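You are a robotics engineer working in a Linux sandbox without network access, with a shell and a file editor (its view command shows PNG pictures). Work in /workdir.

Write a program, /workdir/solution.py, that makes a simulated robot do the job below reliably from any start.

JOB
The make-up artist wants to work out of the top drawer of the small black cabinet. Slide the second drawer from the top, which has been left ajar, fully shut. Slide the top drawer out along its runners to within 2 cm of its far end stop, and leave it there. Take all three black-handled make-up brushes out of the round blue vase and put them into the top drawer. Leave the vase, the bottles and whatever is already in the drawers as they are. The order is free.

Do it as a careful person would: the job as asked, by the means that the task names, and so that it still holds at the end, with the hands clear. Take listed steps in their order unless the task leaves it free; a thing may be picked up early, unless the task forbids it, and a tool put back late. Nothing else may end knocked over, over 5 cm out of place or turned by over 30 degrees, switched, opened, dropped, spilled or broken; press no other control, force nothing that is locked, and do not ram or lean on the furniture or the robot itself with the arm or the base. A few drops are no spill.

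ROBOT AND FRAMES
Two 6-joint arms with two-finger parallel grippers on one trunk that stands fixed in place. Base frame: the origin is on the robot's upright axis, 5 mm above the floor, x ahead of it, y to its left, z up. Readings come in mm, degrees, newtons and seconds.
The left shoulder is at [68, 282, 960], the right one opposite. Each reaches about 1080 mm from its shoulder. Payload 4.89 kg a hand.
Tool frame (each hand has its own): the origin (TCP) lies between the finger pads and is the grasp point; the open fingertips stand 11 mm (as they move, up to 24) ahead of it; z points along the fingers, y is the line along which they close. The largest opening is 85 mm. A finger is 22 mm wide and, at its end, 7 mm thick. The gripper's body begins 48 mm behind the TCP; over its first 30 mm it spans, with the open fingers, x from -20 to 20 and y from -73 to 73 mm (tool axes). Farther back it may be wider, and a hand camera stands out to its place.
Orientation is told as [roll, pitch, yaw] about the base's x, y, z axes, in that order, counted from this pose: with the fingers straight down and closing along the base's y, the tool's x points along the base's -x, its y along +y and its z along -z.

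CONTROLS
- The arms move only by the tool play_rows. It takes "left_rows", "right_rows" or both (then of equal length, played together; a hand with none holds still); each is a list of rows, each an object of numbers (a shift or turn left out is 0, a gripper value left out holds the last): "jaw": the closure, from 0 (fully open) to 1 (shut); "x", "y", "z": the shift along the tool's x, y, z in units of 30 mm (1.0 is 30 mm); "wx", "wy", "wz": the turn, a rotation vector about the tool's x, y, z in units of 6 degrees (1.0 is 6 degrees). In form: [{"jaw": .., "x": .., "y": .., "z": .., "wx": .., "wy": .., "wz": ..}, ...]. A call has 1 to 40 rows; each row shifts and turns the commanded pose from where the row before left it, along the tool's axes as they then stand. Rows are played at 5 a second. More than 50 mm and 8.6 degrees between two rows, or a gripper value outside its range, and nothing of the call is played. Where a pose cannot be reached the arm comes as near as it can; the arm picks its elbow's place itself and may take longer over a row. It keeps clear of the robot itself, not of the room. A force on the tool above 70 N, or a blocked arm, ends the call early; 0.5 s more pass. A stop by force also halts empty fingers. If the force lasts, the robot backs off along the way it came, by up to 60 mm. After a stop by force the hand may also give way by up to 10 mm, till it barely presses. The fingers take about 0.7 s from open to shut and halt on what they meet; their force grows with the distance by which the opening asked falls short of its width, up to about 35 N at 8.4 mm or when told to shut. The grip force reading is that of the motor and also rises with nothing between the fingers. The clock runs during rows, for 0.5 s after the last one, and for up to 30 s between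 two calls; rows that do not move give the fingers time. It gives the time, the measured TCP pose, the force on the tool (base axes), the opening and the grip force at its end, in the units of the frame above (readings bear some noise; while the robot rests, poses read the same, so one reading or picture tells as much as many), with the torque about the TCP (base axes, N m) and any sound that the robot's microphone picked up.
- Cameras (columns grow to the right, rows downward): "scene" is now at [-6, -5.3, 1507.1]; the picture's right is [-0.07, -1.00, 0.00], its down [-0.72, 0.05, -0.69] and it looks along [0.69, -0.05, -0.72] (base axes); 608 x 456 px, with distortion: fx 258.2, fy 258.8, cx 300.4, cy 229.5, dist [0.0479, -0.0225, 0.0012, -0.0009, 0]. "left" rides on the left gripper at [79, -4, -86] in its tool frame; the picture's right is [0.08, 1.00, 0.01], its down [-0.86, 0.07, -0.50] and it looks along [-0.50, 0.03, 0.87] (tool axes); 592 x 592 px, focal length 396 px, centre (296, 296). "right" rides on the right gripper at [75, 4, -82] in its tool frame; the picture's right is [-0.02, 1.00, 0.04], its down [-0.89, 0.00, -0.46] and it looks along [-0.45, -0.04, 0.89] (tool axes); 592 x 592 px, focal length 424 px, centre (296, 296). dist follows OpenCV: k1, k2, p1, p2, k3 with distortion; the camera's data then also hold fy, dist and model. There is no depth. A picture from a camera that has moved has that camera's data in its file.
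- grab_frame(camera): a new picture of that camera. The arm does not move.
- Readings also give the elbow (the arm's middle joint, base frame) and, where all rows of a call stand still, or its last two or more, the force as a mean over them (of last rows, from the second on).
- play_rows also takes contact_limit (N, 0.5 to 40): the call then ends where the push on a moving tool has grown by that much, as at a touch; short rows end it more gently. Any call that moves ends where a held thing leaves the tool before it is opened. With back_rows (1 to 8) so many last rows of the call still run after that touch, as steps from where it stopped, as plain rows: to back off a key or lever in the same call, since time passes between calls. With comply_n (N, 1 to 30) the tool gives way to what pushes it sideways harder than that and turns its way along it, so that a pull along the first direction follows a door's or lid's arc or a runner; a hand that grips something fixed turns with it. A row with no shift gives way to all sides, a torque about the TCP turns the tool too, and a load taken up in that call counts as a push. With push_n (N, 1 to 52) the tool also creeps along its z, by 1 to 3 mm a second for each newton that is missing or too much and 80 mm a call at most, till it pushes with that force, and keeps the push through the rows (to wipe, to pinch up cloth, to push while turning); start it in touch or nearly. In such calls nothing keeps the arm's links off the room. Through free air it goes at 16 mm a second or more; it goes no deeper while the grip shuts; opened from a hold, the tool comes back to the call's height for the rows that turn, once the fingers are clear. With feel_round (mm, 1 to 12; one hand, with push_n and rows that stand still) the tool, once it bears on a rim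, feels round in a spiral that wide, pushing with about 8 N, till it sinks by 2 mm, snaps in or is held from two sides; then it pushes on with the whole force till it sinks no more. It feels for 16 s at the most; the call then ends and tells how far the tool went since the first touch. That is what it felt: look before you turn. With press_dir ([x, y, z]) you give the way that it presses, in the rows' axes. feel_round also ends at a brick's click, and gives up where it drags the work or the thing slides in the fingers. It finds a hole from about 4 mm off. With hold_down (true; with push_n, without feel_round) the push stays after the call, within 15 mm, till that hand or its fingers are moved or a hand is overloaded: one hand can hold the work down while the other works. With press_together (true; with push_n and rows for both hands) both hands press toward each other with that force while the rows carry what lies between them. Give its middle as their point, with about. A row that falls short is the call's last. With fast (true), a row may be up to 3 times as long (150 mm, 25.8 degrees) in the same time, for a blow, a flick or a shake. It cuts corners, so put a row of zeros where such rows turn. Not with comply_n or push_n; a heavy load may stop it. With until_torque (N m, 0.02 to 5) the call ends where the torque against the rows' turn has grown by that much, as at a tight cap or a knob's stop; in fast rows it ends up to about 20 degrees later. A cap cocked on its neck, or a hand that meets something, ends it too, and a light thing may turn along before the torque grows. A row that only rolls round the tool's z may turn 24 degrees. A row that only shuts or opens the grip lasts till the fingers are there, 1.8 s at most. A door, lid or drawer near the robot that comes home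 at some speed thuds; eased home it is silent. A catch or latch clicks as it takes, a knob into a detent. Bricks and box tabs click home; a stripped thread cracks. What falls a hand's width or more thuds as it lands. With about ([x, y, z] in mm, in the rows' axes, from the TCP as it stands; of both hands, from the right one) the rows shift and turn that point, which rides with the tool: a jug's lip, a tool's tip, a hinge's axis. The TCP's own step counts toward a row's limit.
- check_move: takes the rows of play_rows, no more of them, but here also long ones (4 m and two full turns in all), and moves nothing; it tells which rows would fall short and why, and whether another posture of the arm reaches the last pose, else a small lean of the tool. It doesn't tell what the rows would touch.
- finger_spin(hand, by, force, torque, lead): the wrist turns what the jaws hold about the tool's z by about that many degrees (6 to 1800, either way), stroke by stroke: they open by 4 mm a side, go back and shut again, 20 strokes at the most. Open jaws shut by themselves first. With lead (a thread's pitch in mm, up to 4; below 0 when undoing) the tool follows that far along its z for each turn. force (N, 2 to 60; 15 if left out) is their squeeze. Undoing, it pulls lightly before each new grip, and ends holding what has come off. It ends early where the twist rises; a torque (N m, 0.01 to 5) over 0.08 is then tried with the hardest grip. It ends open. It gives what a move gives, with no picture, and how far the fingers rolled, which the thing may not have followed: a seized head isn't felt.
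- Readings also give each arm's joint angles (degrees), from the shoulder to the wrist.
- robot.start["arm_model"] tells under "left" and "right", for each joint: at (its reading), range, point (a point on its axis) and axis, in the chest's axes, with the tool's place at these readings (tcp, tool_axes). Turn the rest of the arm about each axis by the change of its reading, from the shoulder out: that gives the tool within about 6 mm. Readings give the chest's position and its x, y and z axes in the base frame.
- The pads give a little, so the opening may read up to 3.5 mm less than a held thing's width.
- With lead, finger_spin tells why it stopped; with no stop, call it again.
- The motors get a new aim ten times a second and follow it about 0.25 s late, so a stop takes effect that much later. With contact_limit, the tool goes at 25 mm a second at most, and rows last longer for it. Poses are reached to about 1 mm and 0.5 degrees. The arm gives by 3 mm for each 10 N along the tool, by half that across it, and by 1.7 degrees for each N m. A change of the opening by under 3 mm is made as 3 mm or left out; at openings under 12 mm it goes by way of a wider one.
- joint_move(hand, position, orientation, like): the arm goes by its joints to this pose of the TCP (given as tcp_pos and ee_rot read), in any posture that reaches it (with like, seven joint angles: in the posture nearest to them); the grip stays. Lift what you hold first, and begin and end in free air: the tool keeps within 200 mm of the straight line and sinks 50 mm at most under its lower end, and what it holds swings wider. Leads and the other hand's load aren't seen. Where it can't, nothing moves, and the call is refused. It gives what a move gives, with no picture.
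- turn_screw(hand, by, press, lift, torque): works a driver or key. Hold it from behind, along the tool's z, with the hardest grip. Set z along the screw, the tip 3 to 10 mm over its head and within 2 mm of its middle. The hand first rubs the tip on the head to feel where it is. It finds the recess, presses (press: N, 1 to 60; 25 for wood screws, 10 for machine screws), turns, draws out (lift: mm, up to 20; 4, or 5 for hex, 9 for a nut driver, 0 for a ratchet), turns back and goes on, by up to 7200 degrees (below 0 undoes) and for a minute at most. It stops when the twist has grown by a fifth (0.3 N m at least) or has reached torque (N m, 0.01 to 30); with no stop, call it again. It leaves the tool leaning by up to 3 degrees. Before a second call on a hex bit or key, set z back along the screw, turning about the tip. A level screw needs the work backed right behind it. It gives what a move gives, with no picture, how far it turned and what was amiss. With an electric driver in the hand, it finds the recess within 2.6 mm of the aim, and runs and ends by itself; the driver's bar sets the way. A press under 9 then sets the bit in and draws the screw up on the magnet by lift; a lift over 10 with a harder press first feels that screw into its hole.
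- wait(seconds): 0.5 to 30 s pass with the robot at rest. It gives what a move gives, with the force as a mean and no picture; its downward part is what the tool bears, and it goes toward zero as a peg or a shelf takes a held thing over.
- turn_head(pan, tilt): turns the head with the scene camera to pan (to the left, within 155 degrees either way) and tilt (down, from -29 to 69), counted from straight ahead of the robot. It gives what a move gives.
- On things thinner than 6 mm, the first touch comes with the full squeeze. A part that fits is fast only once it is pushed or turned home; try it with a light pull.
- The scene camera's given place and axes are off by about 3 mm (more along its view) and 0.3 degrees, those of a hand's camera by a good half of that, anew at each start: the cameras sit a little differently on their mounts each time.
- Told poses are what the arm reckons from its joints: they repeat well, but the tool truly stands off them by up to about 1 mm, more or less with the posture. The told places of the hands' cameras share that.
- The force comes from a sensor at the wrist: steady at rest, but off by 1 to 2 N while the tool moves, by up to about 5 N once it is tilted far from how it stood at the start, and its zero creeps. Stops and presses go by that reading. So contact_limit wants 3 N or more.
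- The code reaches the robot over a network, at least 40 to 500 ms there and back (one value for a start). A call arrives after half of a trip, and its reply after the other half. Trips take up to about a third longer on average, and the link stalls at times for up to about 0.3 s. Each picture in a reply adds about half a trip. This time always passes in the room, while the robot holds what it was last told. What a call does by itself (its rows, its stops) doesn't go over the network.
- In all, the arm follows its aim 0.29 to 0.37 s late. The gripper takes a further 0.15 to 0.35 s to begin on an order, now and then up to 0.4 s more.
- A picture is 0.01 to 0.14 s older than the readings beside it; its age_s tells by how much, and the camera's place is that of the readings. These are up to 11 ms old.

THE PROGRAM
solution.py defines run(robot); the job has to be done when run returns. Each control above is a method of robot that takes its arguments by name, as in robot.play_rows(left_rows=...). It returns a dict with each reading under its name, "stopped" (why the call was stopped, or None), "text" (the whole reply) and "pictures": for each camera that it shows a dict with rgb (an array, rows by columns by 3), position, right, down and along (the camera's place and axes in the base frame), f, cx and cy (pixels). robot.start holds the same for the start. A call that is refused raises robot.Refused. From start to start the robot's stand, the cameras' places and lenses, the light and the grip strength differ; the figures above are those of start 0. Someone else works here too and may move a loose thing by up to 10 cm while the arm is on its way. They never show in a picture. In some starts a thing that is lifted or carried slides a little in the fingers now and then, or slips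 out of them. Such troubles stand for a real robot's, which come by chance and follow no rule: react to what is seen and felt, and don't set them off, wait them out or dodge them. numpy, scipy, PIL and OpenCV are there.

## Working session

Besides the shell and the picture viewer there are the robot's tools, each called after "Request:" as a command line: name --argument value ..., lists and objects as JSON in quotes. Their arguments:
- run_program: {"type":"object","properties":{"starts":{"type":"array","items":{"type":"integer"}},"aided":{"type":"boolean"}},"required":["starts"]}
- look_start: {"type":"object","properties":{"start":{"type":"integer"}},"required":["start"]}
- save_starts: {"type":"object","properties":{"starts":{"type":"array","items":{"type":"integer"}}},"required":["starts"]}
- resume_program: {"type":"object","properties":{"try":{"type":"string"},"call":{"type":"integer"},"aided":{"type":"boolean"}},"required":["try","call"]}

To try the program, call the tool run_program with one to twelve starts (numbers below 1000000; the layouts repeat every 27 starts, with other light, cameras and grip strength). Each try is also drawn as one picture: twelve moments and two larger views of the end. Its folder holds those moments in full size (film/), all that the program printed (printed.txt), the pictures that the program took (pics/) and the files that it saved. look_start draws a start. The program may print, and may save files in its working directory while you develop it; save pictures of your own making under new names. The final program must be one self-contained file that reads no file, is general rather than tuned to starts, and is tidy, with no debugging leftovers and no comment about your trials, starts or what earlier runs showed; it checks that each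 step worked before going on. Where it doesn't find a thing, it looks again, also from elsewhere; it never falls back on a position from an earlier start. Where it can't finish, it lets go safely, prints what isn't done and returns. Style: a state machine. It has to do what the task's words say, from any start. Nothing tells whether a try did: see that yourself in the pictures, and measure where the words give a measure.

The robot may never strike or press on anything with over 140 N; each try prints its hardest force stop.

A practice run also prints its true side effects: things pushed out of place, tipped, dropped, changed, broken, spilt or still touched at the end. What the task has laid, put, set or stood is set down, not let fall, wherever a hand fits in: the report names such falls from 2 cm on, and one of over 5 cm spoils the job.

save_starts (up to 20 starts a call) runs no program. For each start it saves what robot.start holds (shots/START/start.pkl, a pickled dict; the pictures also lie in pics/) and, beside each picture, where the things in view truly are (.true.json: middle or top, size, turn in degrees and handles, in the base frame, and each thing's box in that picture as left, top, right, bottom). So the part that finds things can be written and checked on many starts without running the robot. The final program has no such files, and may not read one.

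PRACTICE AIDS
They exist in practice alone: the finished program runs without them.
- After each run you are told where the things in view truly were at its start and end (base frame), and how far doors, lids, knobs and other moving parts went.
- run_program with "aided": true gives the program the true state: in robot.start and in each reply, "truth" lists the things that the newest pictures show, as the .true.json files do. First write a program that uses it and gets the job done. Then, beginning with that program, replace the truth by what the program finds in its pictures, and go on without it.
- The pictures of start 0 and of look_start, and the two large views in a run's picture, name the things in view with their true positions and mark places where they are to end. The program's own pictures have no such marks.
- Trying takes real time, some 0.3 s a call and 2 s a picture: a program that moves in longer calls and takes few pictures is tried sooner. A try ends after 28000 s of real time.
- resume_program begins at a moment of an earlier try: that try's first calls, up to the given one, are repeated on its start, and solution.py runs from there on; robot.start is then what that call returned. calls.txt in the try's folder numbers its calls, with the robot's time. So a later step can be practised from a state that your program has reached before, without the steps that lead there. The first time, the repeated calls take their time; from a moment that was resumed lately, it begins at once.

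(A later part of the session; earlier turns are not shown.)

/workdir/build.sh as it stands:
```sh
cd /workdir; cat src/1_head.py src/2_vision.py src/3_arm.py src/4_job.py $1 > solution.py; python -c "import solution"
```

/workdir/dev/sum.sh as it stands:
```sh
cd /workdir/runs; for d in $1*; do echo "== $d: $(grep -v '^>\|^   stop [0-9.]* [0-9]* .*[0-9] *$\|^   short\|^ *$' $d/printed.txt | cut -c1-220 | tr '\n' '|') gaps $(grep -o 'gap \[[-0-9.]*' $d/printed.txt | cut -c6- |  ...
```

Request:
run_program --starts '[19,46,41,44,48,51,33,38]' --aided true

```text
start 19: the program ran to its end; ended at 432 s after 286 calls; force stops 0; side effects: none; picture: runs/033_start19/film.png
truly, at the start (base frame, mm): black cabinet second drawer middle [719.0, 7.0, 520.0], slid to 120.0 (shut 0.0, open 300.0); black cabinet top drawer middle [839.0, -2.0, 709.0], slid to 0.0 (shut 0.0, open 300.0); make-up brush middle [743.0, -145.0, 935.0], turned 165.0 degrees; make-up brush middle [780.0, -136.0, 935.0], turned 45.0 degrees; make-up brush middle [770.0, -172.0, 935.0], turned -75.0 degrees; mousse bottle middle [693.0, -151.0, 925.0], turned -45.0 degrees; globe vase middle [764.0, -151.0, 896.0], turned -15.0 degrees; volume lotion bottle middle [851.0, -164.0, 977.0], turned -15.0 degrees; scalp tonic bottle middle [747.0, -35.0, 935.0], turned -51.0 degrees; texture lotion bottle middle [830.0, -74.0, 977.0], turned -7.0 degrees; tea tree lotion bottle middle [935.0, -143.0, 929.0], turned 53.0 degrees; smoothing lotion bottle middle [805.0, 64.0, 964.0], turned 137.0 degrees; gloss serum bottle middle [967.0, -40.0, 957.0], turned 89.0 degrees; hair primer bottle middle [1012.0, -169.0, 940.0], turned 65.0 degrees
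truly, at the end (base frame, mm): black cabinet second drawer middle [839.0, -2.0, 520.0], slid to 0.0 (shut 0.0, open 300.0); black cabinet top drawer middle [541.0, 22.0, 709.0], slid to 298.5 (shut 0.0, open 300.0); make-up brush middle [516.0, -64.0, 664.0], turned 93.0 degrees; inside of the black cabinet top drawer top [608.0, 16.0, 656.0], turned -5.0 degrees; make-up brush middle [465.0, 28.0, 664.0], turned 15.0 degrees; make-up brush middle [524.0, 45.0, 664.0], turned -127.0 degrees
truly, parts that move: black cabinet second drawer slides from 0 (shut) to 300 (open) mm: 120 at the start, -0 to 120.7 on the way, 0 at the end; black cabinet top drawer slides from 0 (shut) to 300 (open) mm: 0 at the start, 0 to 300 on the way, 298.5 at the end; black cabinet third drawer slides from 0 (shut) to 300 (open) mm: 0 at the start, 0 to 0 on the way, 0 at the end

start 46: the program ran to its end; ended at 429 s after 288 calls; force stops 0; side effects: none; picture: runs/033_start46/film.png
truly, at the start (base frame, mm): black cabinet second drawer middle [719.0, 8.0, 520.0], slid to 120.0 (shut 0.0, open 300.0); black cabinet top drawer middle [839.0, -2.0, 709.0], slid to 0.0 (shut 0.0, open 300.0); make-up brush middle [743.0, -145.0, 935.0], turned 165.0 degrees; make-up brush middle [780.0, -135.0, 935.0], turned 45.0 degrees; make-up brush middle [770.0, -172.0, 935.0], turned -75.0 degrees; mousse bottle middle [693.0, -151.0, 925.0], turned -45.0 degrees; smoothing lotion bottle middle [805.0, 64.0, 964.0], turned 137.0 degrees; scalp tonic bottle middle [747.0, -35.0, 935.0], turned -51.0 degrees; globe vase middle [764.0, -151.0, 896.0], turned -15.0 degrees; volume lotion bottle middle [851.0, -163.0, 977.0], turned -15.0 degrees; texture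 lotion bottle middle [830.0, -73.0, 977.0], turned -7.0 degrees; tea tree lotion bottle middle [935.0, -143.0, 929.0], turned 53.0 degrees
truly, at the end (base frame, mm): black cabinet second drawer middle [838.0, -2.0, 520.0], slid to 0.2 (shut 0.0, open 300.0); black cabinet top drawer middle [540.0, 22.0, 709.0], slid to 299.3 (shut 0.0, open 300.0); make-up brush middle [604.0, 97.0, 664.0], turned -124.0 degrees; inside of the black cabinet top drawer top [608.0, 17.0, 656.0], turned -5.0 degrees; make-up brush middle [515.0, -70.0, 664.0], turned 86.0 degrees; make-up brush middle [524.0, 44.0, 664.0], turned -160.0 degrees
truly, parts that move: black cabinet second drawer slides from 0 (shut) to 300 (open) mm: 120 at the start, 0.2 to 120.3 on the way, 0.2 at the end; black cabinet top drawer slides from 0 (shut) to 300 (open) mm: 0 at the start, 0 to 300 on the way, 299.3 at the end; black cabinet third drawer slides from 0 (shut) to 300 (open) mm: 0 at the start, 0 to 0 on the way, 0 at the end

start 41: the program ran to its end; ended at 483 s after 295 calls; force stops 0; side effects: none; picture: runs/033_start41/film.png
truly, at the start (base frame, mm): black cabinet second drawer middle [775.0, 159.0, 534.0], slid to 120.0 (shut 0.0, open 300.0); black cabinet top drawer middle [895.0, 160.0, 723.0], slid to 0.0 (shut 0.0, open 300.0); make-up brush middle [813.0, 19.0, 949.0], turned 171.0 degrees; make-up brush middle [849.0, 32.0, 949.0], turned 51.0 degrees; make-up brush middle [843.0, -5.0, 949.0], turned -69.0 degrees; mousse bottle middle [764.0, -2.0, 931.0], turned -39.0 degrees; globe vase middle [835.0, 15.0, 910.0], turned -9.0 degrees; smoothing lotion bottle middle [838.0, 301.0, 976.0], turned 113.0 degrees; volume lotion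 bottle middle [923.0, -16.0, 987.0], turned -29.0 degrees; scalp tonic bottle middle [856.0, 130.0, 947.0], turned -69.0 degrees
truly, at the end (base frame, mm): black cabinet second drawer middle [895.0, 160.0, 534.0], slid to 0.0 (shut 0.0, open 300.0); black cabinet top drawer middle [596.0, 156.0, 723.0], slid to 298.9 (shut 0.0, open 300.0); make-up brush middle [519.0, 259.0, 678.0], turned 32.0 degrees; inside of the black cabinet top drawer top [663.0, 157.0, 670.0], turned 1.0 degrees; make-up brush middle [522.0, 137.0, 678.0], turned -137.0 degrees; make-up brush middle [595.0, 139.0, 678.0], turned 34.0 degrees
truly, parts that move: black cabinet second drawer slides from 0 (shut) to 300 (open) mm: 120 at the start, 0 to 121 on the way, 0 at the end; black cabinet top drawer slides from 0 (shut) to 300 (open) mm: 0 at the start, 0 to 300 on the way, 298.9 at the end; black cabinet third drawer slides from 0 (shut) to 300 (open) mm: 0 at the start, 0 to 0 on the way, 0 at the end

start 44: the program ran to its end; ended at 404 s after 288 calls; force stops 0; side effects: none; picture: runs/033_start44/film.png
truly, at the start (base frame, mm): black cabinet second drawer middle [755.0, 86.0, 519.0], slid to 101.8 (shut 0.0, open 300.0); black cabinet top drawer middle [857.0, 84.0, 709.0], slid to 0.0 (shut 0.0, open 300.0); make-up brush middle [769.0, -61.0, 934.0], turned -156.0 degrees; make-up brush middle [798.0, -36.0, 934.0], turned 71.0 degrees; make-up brush middle [805.0, -74.0, 934.0], turned -45.0 degrees; mousse bottle middle [728.0, -16.0, 919.0], turned -38.0 degrees; globe vase middle [791.0, -57.0, 895.0], turned 11.0 degrees; smoothing lotion bottle middle [816.0, 169.0, 953.0], turned 53.0 degrees; volume lotion bottle middle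 [888.0, -44.0, 983.0], turned -29.0 degrees; scalp tonic bottle middle [801.0, 53.0, 928.0], turned -33.0 degrees; tea tree lotion bottle middle [955.0, -93.0, 935.0], turned 2.0 degrees; texture lotion bottle middle [891.0, 94.0, 975.0], turned -11.0 degrees
truly, at the end (base frame, mm): black cabinet second drawer middle [857.0, 84.0, 519.0], slid to 0.0 (shut 0.0, open 300.0); black cabinet top drawer middle [558.0, 90.0, 709.0], slid to 299.1 (shut 0.0, open 300.0); make-up brush middle [531.0, 93.0, 663.0], turned -7.0 degrees; inside of the black cabinet top drawer top [625.0, 89.0, 656.0], turned -1.0 degrees; make-up brush middle [544.0, 193.0, 663.0], turned -103.0 degrees
truly, parts that move: black cabinet second drawer slides from 0 (shut) to 300 (open) mm: 101.8 at the start, 0 to 101.9 on the way, 0 at the end; black cabinet top drawer slides from 0 (shut) to 300 (open) mm: 0 at the start, 0 to 299.9 on the way, 299.1 at the end; black cabinet third drawer slides from 0 (shut) to 300 (open) mm: 0 at the start, 0 to 0 on the way, 0 at the end

start 48: the program ran to its end; ended at 421 s after 317 calls; force stops 0; side effects: none; picture: runs/033_start48/film.png
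truly, at the start (base frame, mm): black cabinet second drawer middle [763.0, 73.0, 535.0], slid to 131.8 (shut 0.0, open 300.0); black cabinet top drawer middle [895.0, 66.0, 724.0], slid to 0.0 (shut 0.0, open 300.0); make-up brush middle [801.0, -60.0, 950.0], turned 159.0 degrees; make-up brush middle [839.0, -54.0, 950.0], turned 39.0 degrees; make-up brush middle [830.0, -88.0, 950.0], turned -45.0 degrees; smoothing lotion bottle middle [793.0, 142.0, 979.0], turned 77.0 degrees; mousse bottle middle [756.0, -104.0, 938.0], turned -48.0 degrees; globe vase middle [822.0, -68.0, 911.0], turned -21.0 degrees; scalp tonic bottle middle [832.0, 29.0, 948.0], turned -58.0 degrees; volume lotion bottle middle [911.0, -95.0, 990.0], turned -13.0 degrees
truly, at the end (base frame, mm): black cabinet second drawer middle [895.0, 66.0, 535.0], slid to 0.0 (shut 0.0, open 300.0); black cabinet top drawer middle [596.0, 83.0, 724.0], slid to 299.4 (shut 0.0, open 300.0); make-up brush middle [530.0, 186.0, 679.0], turned -158.0 degrees; inside of the black cabinet top drawer top [664.0, 79.0, 672.0], turned -3.0 degrees; make-up brush middle [589.0, 43.0, 679.0], turned 39.0 degrees
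truly, parts that move: black cabinet second drawer slides from 0 (shut) to 300 (open) mm: 131.8 at the start, -0 to 132 on the way, 0 at the end; black cabinet top drawer slides from 0 (shut) to 300 (open) mm: 0 at the start, 0 to 300 on the way, 299.4 at the end; black cabinet third drawer slides from 0 (shut) to 300 (open) mm: 0 at the start, 0 to 0 on the way, 0 at the end

start 51: the program ran to its end; ended at 488 s after 310 calls; force stops 0; side effects: none; picture: runs/033_start51/film.png
truly, at the start (base frame, mm): black cabinet second drawer middle [788.0, 211.0, 525.0], slid to 102.9 (shut 0.0, open 300.0); black cabinet top drawer middle [890.0, 220.0, 715.0], slid to 0.0 (shut 0.0, open 300.0); make-up brush middle [816.0, 73.0, 940.0], turned -173.0 degrees; make-up brush middle [847.0, 96.0, 940.0], turned 64.0 degrees; make-up brush middle [852.0, 58.0, 940.0], turned -53.0 degrees; smoothing lotion bottle middle [786.0, 307.0, 961.0], turned 64.0 degrees; mousse bottle middle [772.0, 107.0, 926.0], turned -52.0 degrees
truly, at the end (base frame, mm): black cabinet second drawer middle [890.0, 220.0, 525.0], slid to 0.0 (shut 0.0, open 300.0); black cabinet top drawer middle [592.0, 195.0, 715.0], slid to 299.1 (shut 0.0, open 300.0); inside of the black cabinet top drawer top [659.0, 201.0, 662.0], turned 5.0 degrees; make-up brush middle [594.0, 115.0, 669.0], turned 82.0 degrees; make-up brush middle [593.0, 176.0, 669.0], turned 45.0 degrees
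truly, parts that move: black cabinet second drawer slides from 0 (shut) to 300 (open) mm: 102.9 at the start, 0 to 103.3 on the way, 0 at the end; black cabinet top drawer slides from 0 (shut) to 300 (open) mm: 0 at the start, 0 to 300 on the way, 299.1 at the end; black cabinet third drawer slides from 0 (shut) to 300 (open) mm: 0 at the start, 0 to 0 on the way, 0 at the end

start 33: the program ran to its end; ended at 402 s after 294 calls; force stops 0; side effects: none; picture: runs/033_start33/film.png
truly, at the start (base frame, mm): black cabinet second drawer middle [711.0, 164.0, 523.0], slid to 103.6 (shut 0.0, open 300.0); black cabinet top drawer middle [814.0, 174.0, 712.0], slid to 0.0 (shut 0.0, open 300.0); make-up brush middle [747.0, 18.0, 937.0], turned -167.0 degrees; make-up brush middle [776.0, 44.0, 937.0], turned 73.0 degrees; make-up brush middle [784.0, 7.0, 937.0], turned -47.0 degrees; mousse bottle middle [698.0, 2.0, 924.0], turned -34.0 degrees; smoothing lotion bottle middle [703.0, 275.0, 968.0], turned 73.0 degrees; globe vase middle [769.0, 23.0, 899.0], turned 13.0 degrees; volume lotion bottle middle [855.0, 17.0, 985.0], turned -4.0 degrees; scalp tonic bottle middle [719.0, 124.0, 936.0], turned -33.0 degrees; texture lotion bottle middle [830.0, 147.0, 982.0], turned 20.0 degrees; tea tree lotion bottle middle [913.0, 64.0, 931.0], turned 54.0 degrees; hair primer bottle middle [968.0, 12.0, 940.0], turned 41.0 degrees
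truly, at the end (base frame, mm): black cabinet second drawer middle [814.0, 174.0, 523.0], slid to -0.0 (shut 0.0, open 300.0); black cabinet top drawer middle [517.0, 144.0, 712.0], slid to 298.9 (shut 0.0, open 300.0); make-up brush middle [565.0, 230.0, 666.0], turned -83.0 degrees; inside of the black cabinet top drawer top [584.0, 151.0, 659.0], turned 6.0 degrees; make-up brush middle [501.0, 143.0, 666.0], turned 17.0 degrees; smoothing lotion bottle middle [703.0, 275.0, 968.0], turned 73.0 degrees
truly, parts that move: black cabinet second drawer slides from 0 (shut) to 300 (open) mm: 103.6 at the start, -0 to 103.9 on the way, -0 at the end; black cabinet top drawer slides from 0 (shut) to 300 (open) mm: 0 at the start, 0 to 300 on the way, 298.9 at the end; black cabinet third drawer slides from 0 (shut) to 300 (open) mm: 0 at the start, 0 to 0 on the way, 0 at the end

start 38: the program ran to its end; ended at 445 s after 335 calls; force stops 0; side effects: none; picture: runs/033_start38/film.png
truly, at the start (base frame, mm): black cabinet second drawer middle [692.0, 24.0, 529.0], slid to 132.6 (shut 0.0, open 300.0); black cabinet top drawer middle [825.0, 14.0, 718.0], slid to 0.0 (shut 0.0, open 300.0); make-up brush middle [733.0, -131.0, 944.0], turned 165.0 degrees; make-up brush middle [770.0, -121.0, 944.0], turned 45.0 degrees; make-up brush middle [760.0, -158.0, 944.0], turned -75.0 degrees; mousse bottle middle [683.0, -94.0, 929.0], turned -75.0 degrees; globe vase middle [754.0, -137.0, 905.0], turned -15.0 degrees; volume lotion bottle middle [838.0, -147.0, 986.0], turned -14.0 degrees; smoothing lotion bottle middle [823.0, 147.0, 976.0], turned 64.0 degrees; texture lotion bottle middle [828.0, -47.0, 979.0], turned 0.0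 degrees; scalp tonic bottle middle [749.0, 18.0, 944.0], turned -53.0 degrees; tea tree lotion bottle middle [908.0, -123.0, 938.0], turned 12.0 degrees; hair primer bottle middle [975.0, -174.0, 945.0], turned -7.0 degrees
truly, at the end (base frame, mm): black cabinet second drawer middle [825.0, 14.0, 529.0], slid to -0.0 (shut 0.0, open 300.0); black cabinet top drawer middle [526.0, 35.0, 718.0], slid to 299.2 (shut 0.0, open 300.0); inside of the black cabinet top drawer top [594.0, 31.0, 665.0], turned -4.0 degrees; make-up brush middle [454.0, -51.0, 672.0], turned -44.0 degrees; make-up brush middle [509.0, 43.0, 673.0], turned -159.0 degrees
truly, parts that move: black cabinet second drawer slides from 0 (shut) to 300 (open) mm: 132.6 at the start, -0 to 132.9 on the way, -0 at the end; black cabinet top drawer slides from 0 (shut) to 300 (open) mm: 0 at the start, 0 to 300 on the way, 299.2 at the end; black cabinet third drawer slides from 0 (shut) to 300 (open) mm: 0 at the start, 0 to 0 on the way, 0 at the end
```

```bash
cd /workdir && b=$(ls runs | tail -1 | cut -c1-3); sh dev/sum.sh $b
```

```text
== 033_start19: LEAN 10|LEAN 10|LEAN 9|LEAN 40|Done.| gaps 12.2 6.5 13.6 7.  short 23.7 26.9 23.8  limits 20 20 4 4 4 
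== 033_start33:    SOUND 43.9 thud|LEAN 9|LEAN 9|LEAN 7|LEAN 40|Done.| gaps 12.6 9.1 14.3 5.9  short 22.8 22.8 10.4  limits 20 20 4 4 4 
== 033_start38: LEAN 9|LEAN 10|pick: the brush or a thing beside it is not where it was seen|LEAN 37|pick: the brush or a thing beside it is not where it was seen|LEAN 38|Done.| gaps 14.3 14.4 -0.2 10. 1.9 8.5  short 23.8 23.9 13.6  limits 20 20 4 4 4 
== 033_start41: LEAN 10|LEAN 10|LEAN 9|LEAN 41|Done.| gaps 13.7 11.4 13.1 7.3  short 23.7 26.5 13.7  limits 20 20 4 4 4 
== 033_start44:    SOUND 43.5 thud|LEAN 9|LEAN 9|LEAN 10|LEAN 39|Done.| gaps 13.9 14. 12.5 7.1  short 24.1 24.5 23.4  limits 20 20 30 4 4 4 
== 033_start46: LEAN 8|LEAN 10|LEAN 8|LEAN 21|Done.| gaps 13. 6.2 8.6 5.3  short 26.7 26.6 27.1  limits 20 20 30 4 4 4 
== 033_start48: LEAN 9|LEAN 9|LEAN 9|LEAN 36|Done.| gaps 12.2 12.9 12.8 7.  short 22.8 23.1 16.2  limits 20 20 4 4 4 
== 033_start51: LEAN 10|LEAN 10|LEAN 38|LEAN 37|Done.| gaps 14.4 15.3 7.1 7.7  short 24.4 23.9 24.9  limits 20 20 4 4 4 
```

```bash
cd /workdir && sh build.sh && wc -l solution.py && awk 'length>110' solution.py; grep -n "fault\|trace\|truth" solution.py | head; ls runs | tail -15; cat runs/033_start38/printed.txt | head -120
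```

```text
1291 solution.py
387:    random = np.random.default_rng(0)
1029:        faults = {"the second drawer is not shut": not self.second_shut,
1033:        undone = [text for text, holds in faults.items() if holds]
031_start19
031_start20
031_start21
031_start22
031_start23
031_start24
032_start19
033_start19
033_start33
033_start38
033_start41
033_start44
033_start46
033_start48
033_start51
> locate 23.5 cpu1 [634.6  30.  767.7] -4.4 [  0. 132.   0.] None [ 0.9 -0.7  0.4] [-3.  -2.9  1.2]
   stop 44.1 20 [627.0, 30.4, 587.7] [-3.2, 1.6, -0.4] 9.6 
> shut_second 51.5 cpu0 [634.6  30.  767.7] -4.4 [0. 0. 0.] None
   stop 73.3 20 [326.9, 52.2, 777.1] [1.8, -1.9, 0.3] 9.6 
> open_top 87.4 cpu0 [634.6  30.  767.7] -4.4 [300.   0.   0.] None pres out301.0
> survey_drawer 95.6 cpu1 [591.8  30.4 666.7] laid
> survey_top 111.8 cpu5
> survey_vase 129.4 cpu8 [ 753.7 -138.   868.7] [748  17 150   0] [682 -94 121   1] [ 837 -147  235    1] [827 -46 221   1] [821 146 213   0] [1010 -111  308    0] [ 974 -175  151    0] [1001    3  271    0] [922  27 216   0] [ 908 -123  138    0] pres 0.60 0.43 0.48 v0.45 0.60 0.43 0.48 [ 732.8 -131.5  942.9] [ 769.3 -120.6  942.8] [ 759.2 -158.2  942.9]
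> pick 154.9 cpu3 pres b0.27 v0.62 nan right [ 759.2 -158.2  942.9] head 110 tilt 69 gap [14.3] 11.2
LEAN 9
   stop 173.8 4 [503.2, 73.4, 692.0] [1.3, -0.5, 2.5] 10.8 
   short 23.8
> lay 178.7 cpu1
> survey_drawer 189.9 cpu2 [592.7  30.5 666.7] laid [509.3  42.5 673.8]
> survey_vase 203.1 cpu2 pres v0.49 0.60 0.45 0.45 [ 732.6 -131.7  942.9] [ 769.1 -120.9  942.6]
> pick 222.6 cpu2 pres b0.42 v0.67 0.37 right [ 732.6 -131.7  942.9] head 83 tilt 73 gap [14.4] 11.2
LEAN 10
> lay 229.9 cpu0
> survey_vase 245.1 cpu2 pres v0.49 0.60 0.42 0.45 [ 741.5 -127.4  933.5] [ 747.7 -151.2  932.3]
> pick 257.9 cpu3 pres b0.52 v0.20 right [ 732.6 -131.7  942.9] head 83 tilt 73 gap [-0.2] 22.1
pick: the brush or a thing beside it is not where it was seen
> survey_vase 273.2 cpu2 pres v0.49 0.62 0.38 0.37 [ 740.5 -128.6  934.3] [ 747.8 -151.6  932.3]
> pick 293.3 cpu3 pres b0.45 v0.62 0.50 nan right [ 740.5 -128.6  934.3] head 80 tilt 41 gap [10.] 12.8
LEAN 37
   stop 307.3 4 [480.2, -25.6, 691.2] [-0.9, -0.1, 1.2] 11.5 
   short 23.9
> lay 312.1 cpu1
> survey_drawer 322.6 cpu2 [592.2  30.2 666.7] laid [509.3  42.1 673.8] [458.1 -54.1 673.8]
> survey_vase 336.0 cpu2 pres v0.56 0.61 0.38 0.41 [ 741.5 -145.7  931.4]
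> pick 348.7 cpu2 pres b0.53 v0.26 right [ 740.5 -128.6  934.3] head 80 tilt 41 gap [1.9] 22.3
pick: the brush or a thing beside it is not where it was seen
> survey_vase 363.7 cpu2 pres v0.53 0.59 0.48 0.41 [ 741.7 -144.8  931. ]
> pick 380.9 cpu1 pres b0.55 v0.41 0.64 right [ 741.7 -144.8  931. ] head -143 tilt 4 gap [8.5] 15.6
LEAN 38
   stop 400.4 4 [478.3, 26.2, 691.4] [0.6, -0.1, 1.7] 15.1 
   short 13.6
> lay 405.4 cpu1
> survey_drawer 416.4 cpu2 [592.1  30.5 666.7] laid [508.8  40.8 676.5] [431.6  -6.3 672.7] [452.  -50.7 672.9]
> survey_vase 432.1 cpu1 pres v0.57 0.52 0.42 0.38
> check_top 440.5 cpu0 pres out300.0
> park 444.9 cpu0
Done.
                                                                                                                                                                                                                                                                                                                                                                                                                                                                                                                                                                                                                                                                                                                                                                                                                                                                                                                                                                                                                                                                                                                                                                                                                                                                                                                                                                                                                                                                                                                                                                                                                                                                                                                                                                                                                 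                                                                                                                                                                                                                                                                                                                                                                                                                                                                                                                                                                                                                                                                                                                                                                                                                                                                                                                                                                                                                                                                                                                                                                                                                                                                                                       
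```

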